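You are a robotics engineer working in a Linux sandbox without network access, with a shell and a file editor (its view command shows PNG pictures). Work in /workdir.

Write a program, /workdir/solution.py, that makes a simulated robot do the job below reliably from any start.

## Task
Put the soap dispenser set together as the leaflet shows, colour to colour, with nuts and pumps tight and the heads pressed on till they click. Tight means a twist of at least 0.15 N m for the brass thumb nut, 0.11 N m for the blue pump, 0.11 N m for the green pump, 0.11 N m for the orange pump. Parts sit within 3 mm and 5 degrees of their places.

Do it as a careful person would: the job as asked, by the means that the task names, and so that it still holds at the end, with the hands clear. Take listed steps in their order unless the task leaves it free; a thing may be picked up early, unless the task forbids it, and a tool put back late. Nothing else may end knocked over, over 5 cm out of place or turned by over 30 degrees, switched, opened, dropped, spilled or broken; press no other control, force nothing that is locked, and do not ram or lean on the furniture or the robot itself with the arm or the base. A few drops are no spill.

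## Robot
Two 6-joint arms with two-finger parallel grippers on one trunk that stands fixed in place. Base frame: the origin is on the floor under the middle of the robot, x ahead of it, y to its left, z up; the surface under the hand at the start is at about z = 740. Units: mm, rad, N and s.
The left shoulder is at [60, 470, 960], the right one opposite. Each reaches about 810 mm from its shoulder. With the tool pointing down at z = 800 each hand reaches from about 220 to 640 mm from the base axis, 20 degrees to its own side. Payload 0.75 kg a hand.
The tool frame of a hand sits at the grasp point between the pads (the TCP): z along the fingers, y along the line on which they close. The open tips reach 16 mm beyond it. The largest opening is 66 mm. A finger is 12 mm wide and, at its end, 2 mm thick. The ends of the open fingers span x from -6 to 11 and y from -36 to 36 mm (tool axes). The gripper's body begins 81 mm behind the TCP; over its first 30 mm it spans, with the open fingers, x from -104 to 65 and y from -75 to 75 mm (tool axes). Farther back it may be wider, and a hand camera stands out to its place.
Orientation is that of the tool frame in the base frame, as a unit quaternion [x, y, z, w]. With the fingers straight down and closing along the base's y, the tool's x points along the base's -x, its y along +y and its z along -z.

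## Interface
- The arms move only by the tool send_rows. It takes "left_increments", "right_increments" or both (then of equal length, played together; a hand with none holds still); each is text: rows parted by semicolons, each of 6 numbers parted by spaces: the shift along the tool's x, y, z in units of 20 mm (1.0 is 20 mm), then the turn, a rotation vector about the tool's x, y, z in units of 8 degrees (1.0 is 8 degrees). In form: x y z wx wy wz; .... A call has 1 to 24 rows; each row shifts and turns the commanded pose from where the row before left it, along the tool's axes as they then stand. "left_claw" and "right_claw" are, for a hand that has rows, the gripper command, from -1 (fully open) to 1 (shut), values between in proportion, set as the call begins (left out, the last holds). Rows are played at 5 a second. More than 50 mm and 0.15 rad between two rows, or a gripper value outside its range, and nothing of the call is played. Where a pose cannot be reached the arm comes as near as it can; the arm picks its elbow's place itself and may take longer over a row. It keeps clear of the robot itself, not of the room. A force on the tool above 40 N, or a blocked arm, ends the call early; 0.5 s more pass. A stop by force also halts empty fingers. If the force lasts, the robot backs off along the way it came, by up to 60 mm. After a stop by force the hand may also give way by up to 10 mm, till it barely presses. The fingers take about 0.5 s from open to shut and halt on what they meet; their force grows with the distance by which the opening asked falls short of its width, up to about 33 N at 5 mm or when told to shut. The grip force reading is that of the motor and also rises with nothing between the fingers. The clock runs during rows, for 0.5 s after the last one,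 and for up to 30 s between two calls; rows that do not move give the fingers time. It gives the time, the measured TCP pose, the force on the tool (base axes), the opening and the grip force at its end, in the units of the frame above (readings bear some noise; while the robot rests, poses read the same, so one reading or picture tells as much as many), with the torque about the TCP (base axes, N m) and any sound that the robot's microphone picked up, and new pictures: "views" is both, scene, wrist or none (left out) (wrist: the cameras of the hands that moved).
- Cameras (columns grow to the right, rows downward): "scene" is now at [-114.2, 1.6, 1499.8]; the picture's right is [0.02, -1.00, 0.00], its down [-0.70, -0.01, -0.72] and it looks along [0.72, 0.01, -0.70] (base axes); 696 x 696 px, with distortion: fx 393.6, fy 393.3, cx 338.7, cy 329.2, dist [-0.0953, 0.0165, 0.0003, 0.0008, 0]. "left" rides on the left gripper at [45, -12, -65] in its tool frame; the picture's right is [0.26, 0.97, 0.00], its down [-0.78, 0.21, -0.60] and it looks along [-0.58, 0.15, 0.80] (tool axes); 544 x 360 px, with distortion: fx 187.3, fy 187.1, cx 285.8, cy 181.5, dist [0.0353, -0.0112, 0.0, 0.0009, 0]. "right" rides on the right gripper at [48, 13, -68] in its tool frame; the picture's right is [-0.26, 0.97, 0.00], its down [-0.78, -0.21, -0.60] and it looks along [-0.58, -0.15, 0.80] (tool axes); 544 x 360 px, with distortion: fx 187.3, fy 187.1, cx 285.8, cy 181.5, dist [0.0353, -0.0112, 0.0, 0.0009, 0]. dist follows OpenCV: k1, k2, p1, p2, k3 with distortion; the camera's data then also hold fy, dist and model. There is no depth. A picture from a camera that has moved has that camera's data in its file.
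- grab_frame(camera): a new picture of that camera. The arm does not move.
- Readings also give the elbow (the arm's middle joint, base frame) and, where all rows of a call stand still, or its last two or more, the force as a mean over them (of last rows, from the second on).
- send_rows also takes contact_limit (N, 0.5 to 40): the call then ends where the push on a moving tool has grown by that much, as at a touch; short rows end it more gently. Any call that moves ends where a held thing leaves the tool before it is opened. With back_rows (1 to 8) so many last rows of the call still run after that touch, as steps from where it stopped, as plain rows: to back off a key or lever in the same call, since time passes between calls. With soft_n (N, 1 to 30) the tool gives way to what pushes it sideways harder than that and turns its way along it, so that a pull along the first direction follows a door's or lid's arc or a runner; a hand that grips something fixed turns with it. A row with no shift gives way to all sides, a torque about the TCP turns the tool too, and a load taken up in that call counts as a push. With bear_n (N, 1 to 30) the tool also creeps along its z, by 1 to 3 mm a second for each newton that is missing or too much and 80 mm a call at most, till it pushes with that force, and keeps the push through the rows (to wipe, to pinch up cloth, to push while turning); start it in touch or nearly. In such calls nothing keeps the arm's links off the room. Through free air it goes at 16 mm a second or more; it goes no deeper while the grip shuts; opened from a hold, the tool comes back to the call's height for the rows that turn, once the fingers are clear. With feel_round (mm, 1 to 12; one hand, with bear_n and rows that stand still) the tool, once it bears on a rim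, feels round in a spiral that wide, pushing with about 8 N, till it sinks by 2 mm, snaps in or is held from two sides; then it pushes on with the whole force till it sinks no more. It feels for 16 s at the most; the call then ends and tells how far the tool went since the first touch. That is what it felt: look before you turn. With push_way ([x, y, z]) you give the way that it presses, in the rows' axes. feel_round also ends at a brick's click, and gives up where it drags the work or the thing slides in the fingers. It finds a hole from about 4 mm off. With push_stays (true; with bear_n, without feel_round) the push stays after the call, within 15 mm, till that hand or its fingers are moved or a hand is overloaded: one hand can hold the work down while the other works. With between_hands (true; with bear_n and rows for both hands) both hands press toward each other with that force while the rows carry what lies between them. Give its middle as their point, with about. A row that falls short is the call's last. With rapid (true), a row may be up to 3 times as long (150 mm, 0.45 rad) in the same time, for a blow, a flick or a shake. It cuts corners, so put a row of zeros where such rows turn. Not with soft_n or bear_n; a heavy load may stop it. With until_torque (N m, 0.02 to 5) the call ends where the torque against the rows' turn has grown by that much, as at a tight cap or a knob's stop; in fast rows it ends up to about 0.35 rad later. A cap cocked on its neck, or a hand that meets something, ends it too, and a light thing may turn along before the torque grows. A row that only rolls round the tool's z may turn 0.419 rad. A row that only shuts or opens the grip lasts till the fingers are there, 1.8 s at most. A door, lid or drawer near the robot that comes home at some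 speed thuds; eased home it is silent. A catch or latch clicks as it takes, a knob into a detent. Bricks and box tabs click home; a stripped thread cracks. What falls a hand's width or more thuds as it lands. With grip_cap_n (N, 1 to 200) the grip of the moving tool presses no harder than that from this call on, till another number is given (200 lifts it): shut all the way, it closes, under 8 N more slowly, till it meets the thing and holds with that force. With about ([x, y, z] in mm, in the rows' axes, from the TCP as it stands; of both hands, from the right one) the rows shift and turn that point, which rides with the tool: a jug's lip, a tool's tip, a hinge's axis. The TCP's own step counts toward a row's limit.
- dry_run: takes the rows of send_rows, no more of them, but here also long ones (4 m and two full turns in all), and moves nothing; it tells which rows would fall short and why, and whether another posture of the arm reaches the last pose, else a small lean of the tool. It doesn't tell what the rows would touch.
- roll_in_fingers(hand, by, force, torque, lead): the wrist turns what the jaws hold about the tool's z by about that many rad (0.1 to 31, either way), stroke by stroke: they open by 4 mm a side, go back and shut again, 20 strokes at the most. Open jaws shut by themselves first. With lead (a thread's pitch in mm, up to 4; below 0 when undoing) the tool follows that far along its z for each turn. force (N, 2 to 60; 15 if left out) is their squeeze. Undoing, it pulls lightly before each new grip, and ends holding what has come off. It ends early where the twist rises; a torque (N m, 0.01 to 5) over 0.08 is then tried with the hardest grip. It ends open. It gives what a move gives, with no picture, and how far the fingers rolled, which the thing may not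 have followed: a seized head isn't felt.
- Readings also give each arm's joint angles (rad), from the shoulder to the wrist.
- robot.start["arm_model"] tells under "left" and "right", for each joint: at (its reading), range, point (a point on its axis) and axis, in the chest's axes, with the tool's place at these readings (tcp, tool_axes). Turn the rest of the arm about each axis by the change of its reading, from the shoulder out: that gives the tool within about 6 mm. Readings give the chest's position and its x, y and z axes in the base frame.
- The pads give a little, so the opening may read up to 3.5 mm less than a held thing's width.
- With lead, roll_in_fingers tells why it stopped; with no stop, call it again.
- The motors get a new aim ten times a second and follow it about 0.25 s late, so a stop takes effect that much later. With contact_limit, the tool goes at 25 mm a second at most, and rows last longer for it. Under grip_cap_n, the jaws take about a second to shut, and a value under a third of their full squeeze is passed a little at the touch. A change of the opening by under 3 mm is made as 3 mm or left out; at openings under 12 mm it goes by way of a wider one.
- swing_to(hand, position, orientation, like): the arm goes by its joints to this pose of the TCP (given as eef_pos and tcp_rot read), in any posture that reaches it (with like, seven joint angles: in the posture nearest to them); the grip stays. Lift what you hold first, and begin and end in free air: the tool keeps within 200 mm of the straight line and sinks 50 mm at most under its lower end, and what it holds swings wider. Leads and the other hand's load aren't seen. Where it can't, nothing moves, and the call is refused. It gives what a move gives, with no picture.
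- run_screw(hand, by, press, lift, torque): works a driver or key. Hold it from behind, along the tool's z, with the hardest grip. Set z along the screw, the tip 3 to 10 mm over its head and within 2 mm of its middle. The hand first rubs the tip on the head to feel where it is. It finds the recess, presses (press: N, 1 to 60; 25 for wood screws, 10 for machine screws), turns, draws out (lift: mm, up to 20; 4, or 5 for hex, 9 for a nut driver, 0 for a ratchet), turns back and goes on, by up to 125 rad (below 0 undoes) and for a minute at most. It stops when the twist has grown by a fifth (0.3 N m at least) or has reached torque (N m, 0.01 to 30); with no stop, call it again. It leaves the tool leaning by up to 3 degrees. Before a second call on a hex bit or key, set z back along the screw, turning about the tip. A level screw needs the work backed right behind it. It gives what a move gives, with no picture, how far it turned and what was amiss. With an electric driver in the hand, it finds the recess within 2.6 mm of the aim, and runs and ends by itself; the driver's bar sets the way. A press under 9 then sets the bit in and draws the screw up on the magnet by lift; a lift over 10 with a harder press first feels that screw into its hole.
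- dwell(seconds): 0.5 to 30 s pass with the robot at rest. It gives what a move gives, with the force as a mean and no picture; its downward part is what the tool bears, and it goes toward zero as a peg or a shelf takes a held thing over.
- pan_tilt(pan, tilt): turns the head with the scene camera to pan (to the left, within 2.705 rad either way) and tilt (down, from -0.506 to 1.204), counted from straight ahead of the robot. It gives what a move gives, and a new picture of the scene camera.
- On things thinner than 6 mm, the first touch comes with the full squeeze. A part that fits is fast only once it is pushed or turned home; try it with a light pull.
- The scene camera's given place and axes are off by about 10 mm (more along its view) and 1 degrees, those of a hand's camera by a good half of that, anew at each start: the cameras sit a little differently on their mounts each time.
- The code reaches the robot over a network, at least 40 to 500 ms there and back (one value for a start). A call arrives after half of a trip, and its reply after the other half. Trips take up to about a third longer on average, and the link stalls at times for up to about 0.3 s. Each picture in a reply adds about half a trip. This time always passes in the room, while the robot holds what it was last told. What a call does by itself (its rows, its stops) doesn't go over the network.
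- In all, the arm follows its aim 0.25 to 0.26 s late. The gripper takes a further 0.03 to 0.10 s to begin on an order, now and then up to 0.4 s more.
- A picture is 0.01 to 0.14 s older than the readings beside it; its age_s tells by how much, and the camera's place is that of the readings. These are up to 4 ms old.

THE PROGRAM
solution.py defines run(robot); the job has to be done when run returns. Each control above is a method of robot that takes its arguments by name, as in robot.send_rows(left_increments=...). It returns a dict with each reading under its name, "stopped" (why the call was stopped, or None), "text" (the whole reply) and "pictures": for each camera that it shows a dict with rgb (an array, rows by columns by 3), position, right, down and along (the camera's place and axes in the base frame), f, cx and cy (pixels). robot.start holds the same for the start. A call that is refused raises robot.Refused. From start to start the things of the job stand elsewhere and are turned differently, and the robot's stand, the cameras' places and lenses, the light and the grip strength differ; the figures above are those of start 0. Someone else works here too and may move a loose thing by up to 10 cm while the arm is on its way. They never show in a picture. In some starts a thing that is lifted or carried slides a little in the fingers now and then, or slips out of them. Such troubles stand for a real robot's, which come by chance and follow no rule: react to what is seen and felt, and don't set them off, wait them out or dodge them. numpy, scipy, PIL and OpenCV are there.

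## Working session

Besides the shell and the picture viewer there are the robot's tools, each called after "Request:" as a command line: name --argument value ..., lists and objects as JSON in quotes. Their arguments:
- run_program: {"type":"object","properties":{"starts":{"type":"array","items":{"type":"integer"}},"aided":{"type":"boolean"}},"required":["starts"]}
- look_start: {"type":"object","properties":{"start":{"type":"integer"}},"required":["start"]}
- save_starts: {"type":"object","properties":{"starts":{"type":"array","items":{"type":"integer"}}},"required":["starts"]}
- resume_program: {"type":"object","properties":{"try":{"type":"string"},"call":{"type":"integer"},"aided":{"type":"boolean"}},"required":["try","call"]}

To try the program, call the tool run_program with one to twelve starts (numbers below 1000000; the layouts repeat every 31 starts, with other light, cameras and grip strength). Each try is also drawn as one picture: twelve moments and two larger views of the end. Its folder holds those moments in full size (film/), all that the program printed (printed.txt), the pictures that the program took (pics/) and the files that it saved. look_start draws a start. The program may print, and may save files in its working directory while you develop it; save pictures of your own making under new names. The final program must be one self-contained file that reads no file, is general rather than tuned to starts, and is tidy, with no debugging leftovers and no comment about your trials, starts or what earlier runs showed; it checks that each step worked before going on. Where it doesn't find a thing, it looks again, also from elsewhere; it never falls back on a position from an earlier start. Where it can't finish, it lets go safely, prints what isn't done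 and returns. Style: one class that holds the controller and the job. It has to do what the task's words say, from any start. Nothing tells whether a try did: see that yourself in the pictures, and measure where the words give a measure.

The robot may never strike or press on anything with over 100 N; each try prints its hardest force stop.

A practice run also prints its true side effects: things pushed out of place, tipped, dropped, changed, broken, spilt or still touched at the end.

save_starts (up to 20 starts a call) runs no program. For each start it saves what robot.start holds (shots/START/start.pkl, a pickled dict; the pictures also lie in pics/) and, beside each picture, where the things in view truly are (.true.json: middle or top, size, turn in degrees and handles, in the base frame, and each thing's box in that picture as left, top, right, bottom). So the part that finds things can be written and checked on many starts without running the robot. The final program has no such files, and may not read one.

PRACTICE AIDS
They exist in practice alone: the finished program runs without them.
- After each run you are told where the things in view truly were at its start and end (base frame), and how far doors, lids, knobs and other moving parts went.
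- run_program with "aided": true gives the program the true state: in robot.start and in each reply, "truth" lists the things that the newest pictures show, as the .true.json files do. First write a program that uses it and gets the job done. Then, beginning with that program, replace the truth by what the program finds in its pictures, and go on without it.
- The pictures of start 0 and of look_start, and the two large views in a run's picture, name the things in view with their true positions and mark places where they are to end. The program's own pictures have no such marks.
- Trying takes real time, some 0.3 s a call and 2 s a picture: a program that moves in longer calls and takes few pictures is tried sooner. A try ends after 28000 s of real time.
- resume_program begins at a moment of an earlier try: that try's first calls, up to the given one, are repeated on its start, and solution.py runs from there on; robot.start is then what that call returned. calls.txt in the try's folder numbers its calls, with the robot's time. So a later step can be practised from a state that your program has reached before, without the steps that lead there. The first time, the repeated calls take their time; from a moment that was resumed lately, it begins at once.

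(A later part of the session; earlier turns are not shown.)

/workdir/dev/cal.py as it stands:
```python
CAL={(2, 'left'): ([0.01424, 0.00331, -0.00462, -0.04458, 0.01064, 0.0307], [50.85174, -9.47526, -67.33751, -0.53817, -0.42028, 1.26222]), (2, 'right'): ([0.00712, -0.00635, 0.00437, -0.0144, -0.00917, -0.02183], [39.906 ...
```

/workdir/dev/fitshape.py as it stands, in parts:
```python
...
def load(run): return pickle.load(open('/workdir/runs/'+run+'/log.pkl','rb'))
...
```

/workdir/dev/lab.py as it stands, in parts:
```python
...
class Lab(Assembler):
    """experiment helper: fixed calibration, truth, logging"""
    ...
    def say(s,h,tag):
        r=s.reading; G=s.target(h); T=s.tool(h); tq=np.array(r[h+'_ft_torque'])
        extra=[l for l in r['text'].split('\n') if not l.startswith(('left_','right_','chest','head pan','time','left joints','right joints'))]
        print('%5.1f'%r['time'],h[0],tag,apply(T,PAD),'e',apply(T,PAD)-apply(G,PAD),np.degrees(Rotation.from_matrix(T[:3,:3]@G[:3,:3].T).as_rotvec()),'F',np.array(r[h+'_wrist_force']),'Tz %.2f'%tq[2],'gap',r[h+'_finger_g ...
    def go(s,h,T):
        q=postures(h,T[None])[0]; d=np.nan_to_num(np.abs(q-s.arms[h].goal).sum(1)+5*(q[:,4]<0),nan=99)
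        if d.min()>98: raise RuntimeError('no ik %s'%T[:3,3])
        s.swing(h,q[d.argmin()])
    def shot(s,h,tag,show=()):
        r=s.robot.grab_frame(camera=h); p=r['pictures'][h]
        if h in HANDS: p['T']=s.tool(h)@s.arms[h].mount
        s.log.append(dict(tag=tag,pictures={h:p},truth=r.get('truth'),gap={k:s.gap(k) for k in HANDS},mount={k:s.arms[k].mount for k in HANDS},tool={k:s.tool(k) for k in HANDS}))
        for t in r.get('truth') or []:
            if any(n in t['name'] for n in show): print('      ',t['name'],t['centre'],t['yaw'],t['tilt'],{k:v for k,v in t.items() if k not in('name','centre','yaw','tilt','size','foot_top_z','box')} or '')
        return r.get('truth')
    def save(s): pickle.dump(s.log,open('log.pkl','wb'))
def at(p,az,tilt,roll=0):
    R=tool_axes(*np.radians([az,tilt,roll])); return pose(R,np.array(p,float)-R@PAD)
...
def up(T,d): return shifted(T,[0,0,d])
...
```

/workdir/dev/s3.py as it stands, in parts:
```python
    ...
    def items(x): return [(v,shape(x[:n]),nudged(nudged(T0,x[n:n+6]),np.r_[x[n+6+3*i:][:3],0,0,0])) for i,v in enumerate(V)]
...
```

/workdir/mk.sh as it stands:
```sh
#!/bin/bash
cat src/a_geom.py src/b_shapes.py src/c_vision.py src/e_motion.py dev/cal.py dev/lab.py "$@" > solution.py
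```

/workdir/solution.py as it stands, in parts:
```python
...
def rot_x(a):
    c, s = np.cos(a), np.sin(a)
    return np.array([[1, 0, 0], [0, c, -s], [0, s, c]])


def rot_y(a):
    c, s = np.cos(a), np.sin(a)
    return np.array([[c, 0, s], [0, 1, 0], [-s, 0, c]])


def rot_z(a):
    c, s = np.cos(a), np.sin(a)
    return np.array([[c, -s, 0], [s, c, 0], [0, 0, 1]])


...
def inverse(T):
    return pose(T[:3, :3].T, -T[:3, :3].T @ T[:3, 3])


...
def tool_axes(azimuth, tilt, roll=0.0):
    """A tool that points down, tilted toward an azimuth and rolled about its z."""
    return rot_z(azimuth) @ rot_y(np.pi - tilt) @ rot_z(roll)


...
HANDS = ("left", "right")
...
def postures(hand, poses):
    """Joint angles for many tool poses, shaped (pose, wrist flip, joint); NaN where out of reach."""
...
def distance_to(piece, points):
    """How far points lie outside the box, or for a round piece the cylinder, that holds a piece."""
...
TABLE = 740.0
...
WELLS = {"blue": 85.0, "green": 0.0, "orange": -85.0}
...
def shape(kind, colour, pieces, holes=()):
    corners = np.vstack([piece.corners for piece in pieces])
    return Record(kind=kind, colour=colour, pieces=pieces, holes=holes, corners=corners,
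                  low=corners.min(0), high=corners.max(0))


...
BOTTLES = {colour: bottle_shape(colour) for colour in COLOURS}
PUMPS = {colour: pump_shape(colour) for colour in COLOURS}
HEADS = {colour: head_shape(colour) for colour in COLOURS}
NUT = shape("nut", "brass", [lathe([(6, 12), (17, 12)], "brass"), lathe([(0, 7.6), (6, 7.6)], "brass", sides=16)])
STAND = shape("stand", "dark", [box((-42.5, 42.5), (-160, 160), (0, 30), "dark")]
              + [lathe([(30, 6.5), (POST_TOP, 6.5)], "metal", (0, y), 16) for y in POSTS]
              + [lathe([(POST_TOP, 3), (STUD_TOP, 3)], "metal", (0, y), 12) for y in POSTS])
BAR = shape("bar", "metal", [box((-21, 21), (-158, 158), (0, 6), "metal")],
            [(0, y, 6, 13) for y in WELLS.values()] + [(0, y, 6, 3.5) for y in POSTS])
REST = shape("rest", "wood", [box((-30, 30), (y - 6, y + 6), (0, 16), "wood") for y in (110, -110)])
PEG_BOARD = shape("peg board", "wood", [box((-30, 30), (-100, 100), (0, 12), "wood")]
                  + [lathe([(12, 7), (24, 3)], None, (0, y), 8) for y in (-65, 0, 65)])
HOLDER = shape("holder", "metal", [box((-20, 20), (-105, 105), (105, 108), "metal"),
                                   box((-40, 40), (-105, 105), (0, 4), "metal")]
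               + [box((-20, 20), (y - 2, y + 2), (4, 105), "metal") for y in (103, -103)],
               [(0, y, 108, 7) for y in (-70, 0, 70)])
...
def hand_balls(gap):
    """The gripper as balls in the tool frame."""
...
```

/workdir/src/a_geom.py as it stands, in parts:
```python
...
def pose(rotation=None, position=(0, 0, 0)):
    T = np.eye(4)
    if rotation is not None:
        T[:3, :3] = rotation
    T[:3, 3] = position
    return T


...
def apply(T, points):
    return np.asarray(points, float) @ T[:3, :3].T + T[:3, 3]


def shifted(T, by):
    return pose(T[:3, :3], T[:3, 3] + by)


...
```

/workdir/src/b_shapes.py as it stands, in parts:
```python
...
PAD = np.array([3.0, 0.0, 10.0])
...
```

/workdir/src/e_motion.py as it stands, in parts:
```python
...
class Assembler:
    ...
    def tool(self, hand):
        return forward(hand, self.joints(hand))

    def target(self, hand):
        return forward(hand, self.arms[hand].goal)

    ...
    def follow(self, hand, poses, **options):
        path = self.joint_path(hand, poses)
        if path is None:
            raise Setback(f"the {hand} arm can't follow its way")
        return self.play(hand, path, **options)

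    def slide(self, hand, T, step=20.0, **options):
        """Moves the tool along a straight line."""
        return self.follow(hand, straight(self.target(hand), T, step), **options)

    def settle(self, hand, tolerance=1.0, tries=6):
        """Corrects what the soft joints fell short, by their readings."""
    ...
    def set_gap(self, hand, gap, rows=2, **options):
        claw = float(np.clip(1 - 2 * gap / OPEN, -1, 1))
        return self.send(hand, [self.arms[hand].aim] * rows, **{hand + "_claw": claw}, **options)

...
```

```bash
cd /workdir
cat > dev/e14.py <<'E'
def where(x,h,name,zmin=700,tag='s'):
    t=x.shot(h,tag); n=[q for q in t if name==q['name'] and q['centre'][2]>zmin]; st=[(q['centre'][:2],q['yaw']) for q in t if 'stand' in q['name']]
    if not n: return None
    n=n[0]; return np.array(n['centre']),n['yaw'],n['tilt'],st
def run(robot):
    x=Lab(robot,2); h=R; d=np.array([0,0,0.])
    try:
        x.go(L,up(x.tool(L),80)); x.go(L,at([330,400,1050],-10,0))
        ax=np.array([.643,.766,0]); c=np.array([378,-113,755])+39*ax
        G=at(c+d,50,0); x.go(h,up(G,190)); x.set_gap(h,50); x.slide(h,up(G,40)); x.shot(h,'p0'); x.slide(h,G); x.settle(h); x.say(h,'at'); x.set_gap(h,0,3,grip_cap_n=200); x.say(h,'shut')
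        x.slide(h,up(G,190)); print(where(x,h,'orange pump',tag='p1'))
        W=at(np.array([469,-35,870+9+98+8])+d,15,90); x.go(h,up(W,20)); x.slide(h,W,8); x.settle(h,1); x.say(h,'over'); print(where(x,h,'orange pump',tag='p2'))
        W=up(W,-95); x.slide(h,W,8); x.settle(h,.7); c=where(x,h,'orange pump',tag='p2'); print(c)
        W=shifted(W,np.r_[(np.array([469,-35,0])-c[0]+apply(x.tool(h),PAD)-apply(W,PAD))[:2],0])
        x.slide(h,W,4); x.settle(h,.7)
        for k in range(1,7):
            x.slide(h,up(W,-6-4*k),1.5); x.say(h,'down'); print(where(x,h,'orange pump',tag='p3'))
            if apply(x.tool(h),PAD)[2]>apply(x.target(h),PAD)[2]+4: break
        x.set_gap(h,50); print(where(x,h,'orange pump',tag='p4'))
        x.slide(h,x.target(h)@pose(None,[0,0,-40])); x.slide(h,up(x.target(h),80)); n=where(x,h,'orange pump',tag='p4'); print(n)
        c=n[0]+[0,0,39]; tilt=20; hi,lo=47+65,47-65
        x.go(h,up(at(c,hi,tilt),70)); x.slide(h,up(at(c,hi,tilt),25)); x.shot(h,'p5'); x.slide(h,at(c,hi,tilt),8)
        for k in range(12):
            x.settle(h,1.2,2); x.set_gap(h,0,3,grip_cap_n=12); x.say(h,'shut')
            for a,b in ((hi,47),(47,lo)):
                x.follow(h,[at(c,az,tilt) for az in np.linspace(a,b,10)[1:]],push=[0,0,-2,0,0,0]); tz=x.reading[h+'_ft_torque']@x.tool(h)[:3,2]; x.say(h,'  turn tool-z %.2f'%tz)
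            x.set_gap(h,42); n=where(x,h,'orange pump',tag='p6'); print(k,n,[(q['centre'],q['yaw']) for q in x.log[-1]['truth'] if 'orange disp' in q['name']])
            c=n[0]+d+[0,0,39]
            if tz<-.2: break
            x.follow(h,[at(c,az,tilt) for az in np.linspace(lo,hi,16)[1:]],push=np.zeros(6))
    finally: x.save()
E
./mk.sh dev/e14.py
```

```text
(no output)
```

Request:
resume_program --try "018_start2" --call 241 --aided true

```text
start 2: the program crashed; ended at 445 s after 11 calls; force stops 1, the hardest at 41 N; side effects: ds bar is still touched; picture: runs/020_start2/film.png
truly, at the start (base frame, mm): neck bar middle [313.0, 50.0, 759.0], turned -90.0 degrees; blue dispenser bottle middle [396.0, 351.0, 800.0], turned 3.0 degrees; green dispenser bottle middle [271.0, 261.0, 800.0], turned -144.0 degrees; orange dispenser bottle middle [270.0, 388.0, 800.0], turned 152.0 degrees; brass thumb nut middle [453.0, 451.0, 748.0], turned -121.0 degrees; brass thumb nut middle [612.0, 96.0, 748.0], turned 17.0 degrees; blue pump middle [545.0, -73.0, 754.0], turned -104.0 degrees; blue pump head middle [264.0, -304.0, 751.0], turned -155.0 degrees; green pump middle [229.0, -151.0, 746.0], turned 72.0 degrees; green pump head middle [408.0, -236.0, 751.0], turned 3.0 degrees; orange pump middle [378.0, -113.0, 755.0], turned -130.0 degrees; orange pump head middle [386.0, 111.0, 751.0], turned -102.0 degrees; pump holder middle [488.0, -270.0, 794.0], turned -90.0 degrees; peg board middle [348.0, -260.0, 752.0], turned -90.0 degrees; dispenser stand middle [468.0, 50.0, 803.0], turned -90.0 degrees; bar rest middle [313.0, 50.0, 748.0], turned -90.0 degrees
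truly, at the end (base frame, mm): neck bar middle [469.0, 50.0, 850.0], turned -90.0 degrees; blue dispenser bottle middle [469.0, 134.0, 810.0], turned -90.0 degrees; green dispenser bottle middle [469.0, 49.0, 810.0], turned -91.0 degrees; orange dispenser bottle middle [469.0, -35.0, 810.0], turned 90.0 degrees; brass thumb nut middle [469.0, 193.0, 862.0], turned 170.0 degrees; brass thumb nut middle [612.0, 96.0, 748.0], turned 17.0 degrees; blue pump head middle [264.0, -304.0, 751.0], turned -155.0 degrees; green pump middle [229.0, -151.0, 746.0], turned 72.0 degrees; green pump head middle [408.0, -236.0, 751.0], turned 3.0 degrees; orange pump middle [378.0, -113.0, 755.0], turned -130.0 degrees; orange pump head middle [386.0, 111.0, 751.0], turned -102.0 degrees; dispenser stand middle [469.0, 50.0, 803.0], turned -90.0 degrees; bar rest middle [315.0, 50.0, 748.0], turned -90.0 degrees; peg board middle [348.0, -260.0, 752.0], turned -90.0 degrees; pump holder middle [488.0, -270.0, 794.0], turned -90.0 degrees; leaflet middle [757.0, 50.0, 873.0], turned -90.0 degrees
Traceback (most recent call last):
  File "solution.py", line 758, in run
    G=at(c+d,50,0); x.go(h,up(G,190)); x.set_gap(h,50); x.slide(h,up(G,40)); x.shot(h,'p0'); x.slide(h,G); x.settle(h); x.say(h,'at'); x.set_gap(h,0,3,grip_cap_n=200); x.say(h,'shut')
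                                                                                                           ~~~~~~~~^^^
  File "solution.py", line 687, in settle
    self.send(hand, [self.command_for(hand, arm.goal)])
    ~~~~~~~~~^^^^^^^^^^^^^^^^^^^^^^^^^^^^^^^^^^^^^^^^^^
  File "solution.py", line 638, in send
    raise Setback(f"the {hand} arm stopped: {reply['stopped'] or 'out of reach'}")
<run_path>.Setback: the right arm stopped: stopped in row 1 (right hand): the force on the tool passed its limit at 41 N (the readings are from after the stop); the commanded pose is now the measured one
```

```bash
cd /workdir && head -36 runs/020_start2/printed.txt; tail -1 runs/020_start2/calls.txt
```

```text
Traceback (most recent call last):
  File "solution.py", line 758, in run
    G=at(c+d,50,0); x.go(h,up(G,190)); x.set_gap(h,50); x.slide(h,up(G,40)); x.shot(h,'p0'); x.slide(h,G); x.settle(h); x.say(h,'at'); x.set_gap(h,0,3,grip_cap_n=200); x.say(h,'shut')
                                                                                                           ~~~~~~~~^^^
  File "solution.py", line 687, in settle
    self.send(hand, [self.command_for(hand, arm.goal)])
    ~~~~~~~~~^^^^^^^^^^^^^^^^^^^^^^^^^^^^^^^^^^^^^^^^^^
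  File "solution.py", line 638, in send
    raise Setback(f"the {hand} arm stopped: {reply['stopped'] or 'out of reach'}")
<run_path>.Setback: the right arm stopped: stopped in row 1 (right hand): the force on the tool passed its limit at 41 N (the readings are from after the stop); the commanded pose is now the measured one
252 444.7 s send_rows
```

```bash
cd /workdir
cat > src/d_plan.py <<'E'
# ----------------------------------------------------------------- planning

ROBOT_FRONT, ROBOT_DECK = 165.0, 850.0


def clearance(balls, poses, things, floor=TABLE, ample=30.0):
    """For each pose, how far balls that ride on it stay from the table, the robot's deck and the things."""
    points = balls[:, :3] @ poses[:, :3, :3].transpose(0, 2, 1) + poses[:, None, :3, 3]
    radii = balls[:, 3]
    deck = np.maximum(points[..., 0] - ROBOT_FRONT, points[..., 2] - ROBOT_DECK) + 10
    free = np.minimum((np.minimum(points[..., 2] - floor, deck) - radii).min(1), ample)
    low, high = points.min(1) - radii.max() - ample, points.max(1) + radii.max() + ample
    for thing in things:
        corners = apply(thing.T, thing.shape.corners)
        near = np.flatnonzero((low < corners.max(0)).all(1) & (high > corners.min(0)).all(1) & (free > -4))
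        local = apply(inverse(thing.T), points[near])
        outside = np.maximum(thing.shape.low - local, local - thing.shape.high).max(2)
        row, ball = np.nonzero(outside - radii < free[near, None])
        if len(row):
            gaps = np.min([distance_to(piece, local[row, ball]) for piece in thing.shape.pieces], 0)
            np.minimum.at(free, near[row], gaps - radii[ball])
    return free


def grasp(spot, azimuth, tilt, roll, depth=0.0, side=0.0):
    """The tool's pose in a part's frame, from angles in degrees; the pads meet at the spot."""
    axes = rot_z(np.radians(azimuth)) @ rot_x(np.radians(side)) @ tool_axes(0, *np.radians([tilt, roll]))
    return pose(axes, np.array(spot, float) - axes @ (PAD - [0, 0, depth]))


E
sed -i 's/src\/c_vision.py src\/e_motion.py/src\/c_vision.py src\/d_plan.py src\/e_motion.py/' mk.sh
cat >> dev/lab.py <<'E'
def from_truth(t):
    n=t['name']; c=np.array(t['centre'],float); yaw=np.radians(t['yaw']); tilt=np.radians(t['tilt']); col=n.split()[0]
    flat=lambda sh,z:Record(shape=sh,T=pose(rot_z(yaw+np.pi/2),[c[0],c[1],c[2]-z]))
    if n=='dispenser stand': return flat(STAND,63)
    if n=='neck bar': return flat(BAR,3)
    if n=='bar rest': return flat(REST,8)
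    if n=='peg board': return flat(PEG_BOARD,12)
    if n=='pump holder': return flat(HOLDER,54)
    if 'bottle' in n: return flat(BOTTLES[col],60)
    if 'nut' in n: return flat(NUT,8.5)
    if 'head' in n:
        Rm=rot_z(yaw-np.pi/2)@rot_x(tilt); return Record(shape=HEADS[col],T=pose(Rm,c-Rm@[11.5,0,11.5]))
    if 'pump' in n:
        Rm=rot_z(yaw)@rot_y(-tilt); return Record(shape=PUMPS[col],T=pose(Rm,c+30*Rm[:,2]))
def world(truth): return {t['name']+(str(i) if 'nut' in t['name'] else ''):from_truth(t) for i,t in enumerate(truth) if from_truth(t)}
E
cat > dev/t1.py <<'E'
exec(open('/workdir/solution.py').read())
LG=pickle.load(open('/workdir/runs/018_start2/log.pkl','rb'))
import json,glob
T={}
for f in glob.glob('/workdir/shots/2/pics/*.true.json'):
    for t in json.load(open(f)): T[t['name'],tuple(t['centre'])]=t
W=world(T.values())
for c,y in WELLS.items(): W[c+' dispenser bottle'].T=pose(None,[469,50+y,750])
W['neck bar'].T=pose(None,[469,50,847])
for name in ('orange pump','blue pump','green pump'):
  P=W[name]; others=[w for k,w in W.items() if k!=name]
  for h in HANDS:
    par=[(a,t,r) for a in range(0,360,10) for t in range(30,150,10) for r in (0,180)]
    Ts=np.array([P.T@grasp((0,0,9),*p) for p in par]); t0=time.time()
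    ok=np.isfinite(postures(h,Ts)).all(2).any(1); cl=clearance(hand_balls(44),Ts,others)
    print(name,h,'%.2fs'%(time.time()-t0),[(p,round(c,1)) for p,c,o in zip(par,cl,ok) if o and c>1.5][:14])
E
./mk.sh; python3 dev/t1.py | sed 's/np.float64//g'
```

```text
Traceback (most recent call last):
  File "/workdir/dev/t1.py", line 6, in <module>
    for t in json.load(open(f)): T[t['name'],tuple(t['centre'])]=t
                                   ~^^^^^^^^
TypeError: string indices must be integers, not 'str'
```

```bash
cd /workdir && ls -la . src dev && wc -l src/*.py
```

```text
.:
total 92
drwxr-xr-x  9 agent agent  4096 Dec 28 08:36 .
drwxr-xr-x 22 root  root   4096 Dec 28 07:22 ..
-rw-r--r--  1 agent agent   246 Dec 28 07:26 crop.py
drwxr-xr-x  2 agent agent  4096 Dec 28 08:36 dev
-rwxr-xr-x  1 agent agent   133 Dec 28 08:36 mk.sh
drwxr-xr-x  2 agent agent  4096 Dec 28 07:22 pics
drwxr-xr-x 22 agent agent  4096 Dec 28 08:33 runs
drwxr-xr-x 33 agent agent  4096 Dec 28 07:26 shots
-rw-r--r--  1 agent agent 37227 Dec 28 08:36 solution.py
drwxr-xr-x  2 agent agent  4096 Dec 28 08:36 src
drwxr-xr-x  3 agent agent  4096 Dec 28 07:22 start0
drwxr-xr-x  2 agent agent  4096 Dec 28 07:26 v

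dev:
total 148
drwxr-xr-x 2 agent agent 4096 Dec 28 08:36 .
drwxr-xr-x 9 agent agent 4096 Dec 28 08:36 ..
-rw-r--r-- 1 agent agent 4288 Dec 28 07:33 ba.py
-rw-r--r-- 1 agent agent  546 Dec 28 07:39 cal.py
-rw-r--r-- 1 agent agent 4754 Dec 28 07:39 ctl.py
-rw-r--r-- 1 agent agent 1187 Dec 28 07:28 e1.py
-rw-r--r-- 1 agent agent 1141 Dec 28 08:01 e10.py
-rw-r--r-- 1 agent agent 1503 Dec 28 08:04 e11.py
-rw-r--r-- 1 agent agent 1018 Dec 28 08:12 e12.py
-rw-r--r-- 1 agent agent 1956 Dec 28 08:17 e13.py
-rw-r--r-- 1 agent agent 2363 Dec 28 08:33 e14.py
-rw-r--r-- 1 agent agent 1072 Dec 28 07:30 e2.py
-rw-r--r-- 1 agent agent  572 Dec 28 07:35 e3.py
-rw-r--r-- 1 agent agent  950 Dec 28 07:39 e4.py
-rw-r--r-- 1 agent agent 1736 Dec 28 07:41 e5.py
-rw-r--r-- 1 agent agent 2038 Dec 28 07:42 e6.py
-rw-r--r-- 1 agent agent  799 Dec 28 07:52 e7.py
-rw-r--r-- 1 agent agent 1086 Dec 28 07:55 e8.py
-rw-r--r-- 1 agent agent 1239 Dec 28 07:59 e9.py
-rw-r--r-- 1 agent agent  963 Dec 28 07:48 f1.py
-rw-r--r-- 1 agent agent 1212 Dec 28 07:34 fitk.py
-rw-r--r-- 1 agent agent 3297 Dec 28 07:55 fitshape.py
-rw-r--r-- 1 agent agent  834 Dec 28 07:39 getcal.py
-rw-r--r-- 1 agent agent 2533 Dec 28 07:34 kin.py
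-rw-r--r-- 1 agent agent 2934 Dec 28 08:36 lab.py
-rw-r--r-- 1 agent agent 1013 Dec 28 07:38 ortho.py
-rw-r--r-- 1 agent agent  185 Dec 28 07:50 s1.py
-rw-r--r-- 1 agent agent 1209 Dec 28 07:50 s2.py
-rw-r--r-- 1 agent agent 1164 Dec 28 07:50 s3.py
-rw-r--r-- 1 agent agent  699 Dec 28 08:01 sh.py
-rw-r--r-- 1 agent agent 1412 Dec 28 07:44 show.py
-rw-r--r-- 1 agent agent  870 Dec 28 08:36 t1.py
-rw-r--r-- 1 agent agent 2254 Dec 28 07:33 vis.py
-rw-r--r-- 1 agent agent 4306 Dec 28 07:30 xlib.py

src:
total 52
drwxr-xr-x 2 agent agent 4096 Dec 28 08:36 .
drwxr-xr-x 9 agent agent 4096 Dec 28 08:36 ..
-rw-r--r-- 1 agent agent 9894 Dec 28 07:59 a_geom.py
-rw-r--r-- 1 agent agent 5527 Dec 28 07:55 b_shapes.py
-rw-r--r-- 1 agent agent 9493 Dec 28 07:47 c_vision.py
-rw-r--r-- 1 agent agent 1602 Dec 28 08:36 d_plan.py
-rw-r--r-- 1 agent agent 7231 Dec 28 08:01 e_motion.py
  262 src/a_geom.py
  110 src/b_shapes.py
  190 src/c_vision.py
   30 src/d_plan.py
  155 src/e_motion.py
  747 total
```

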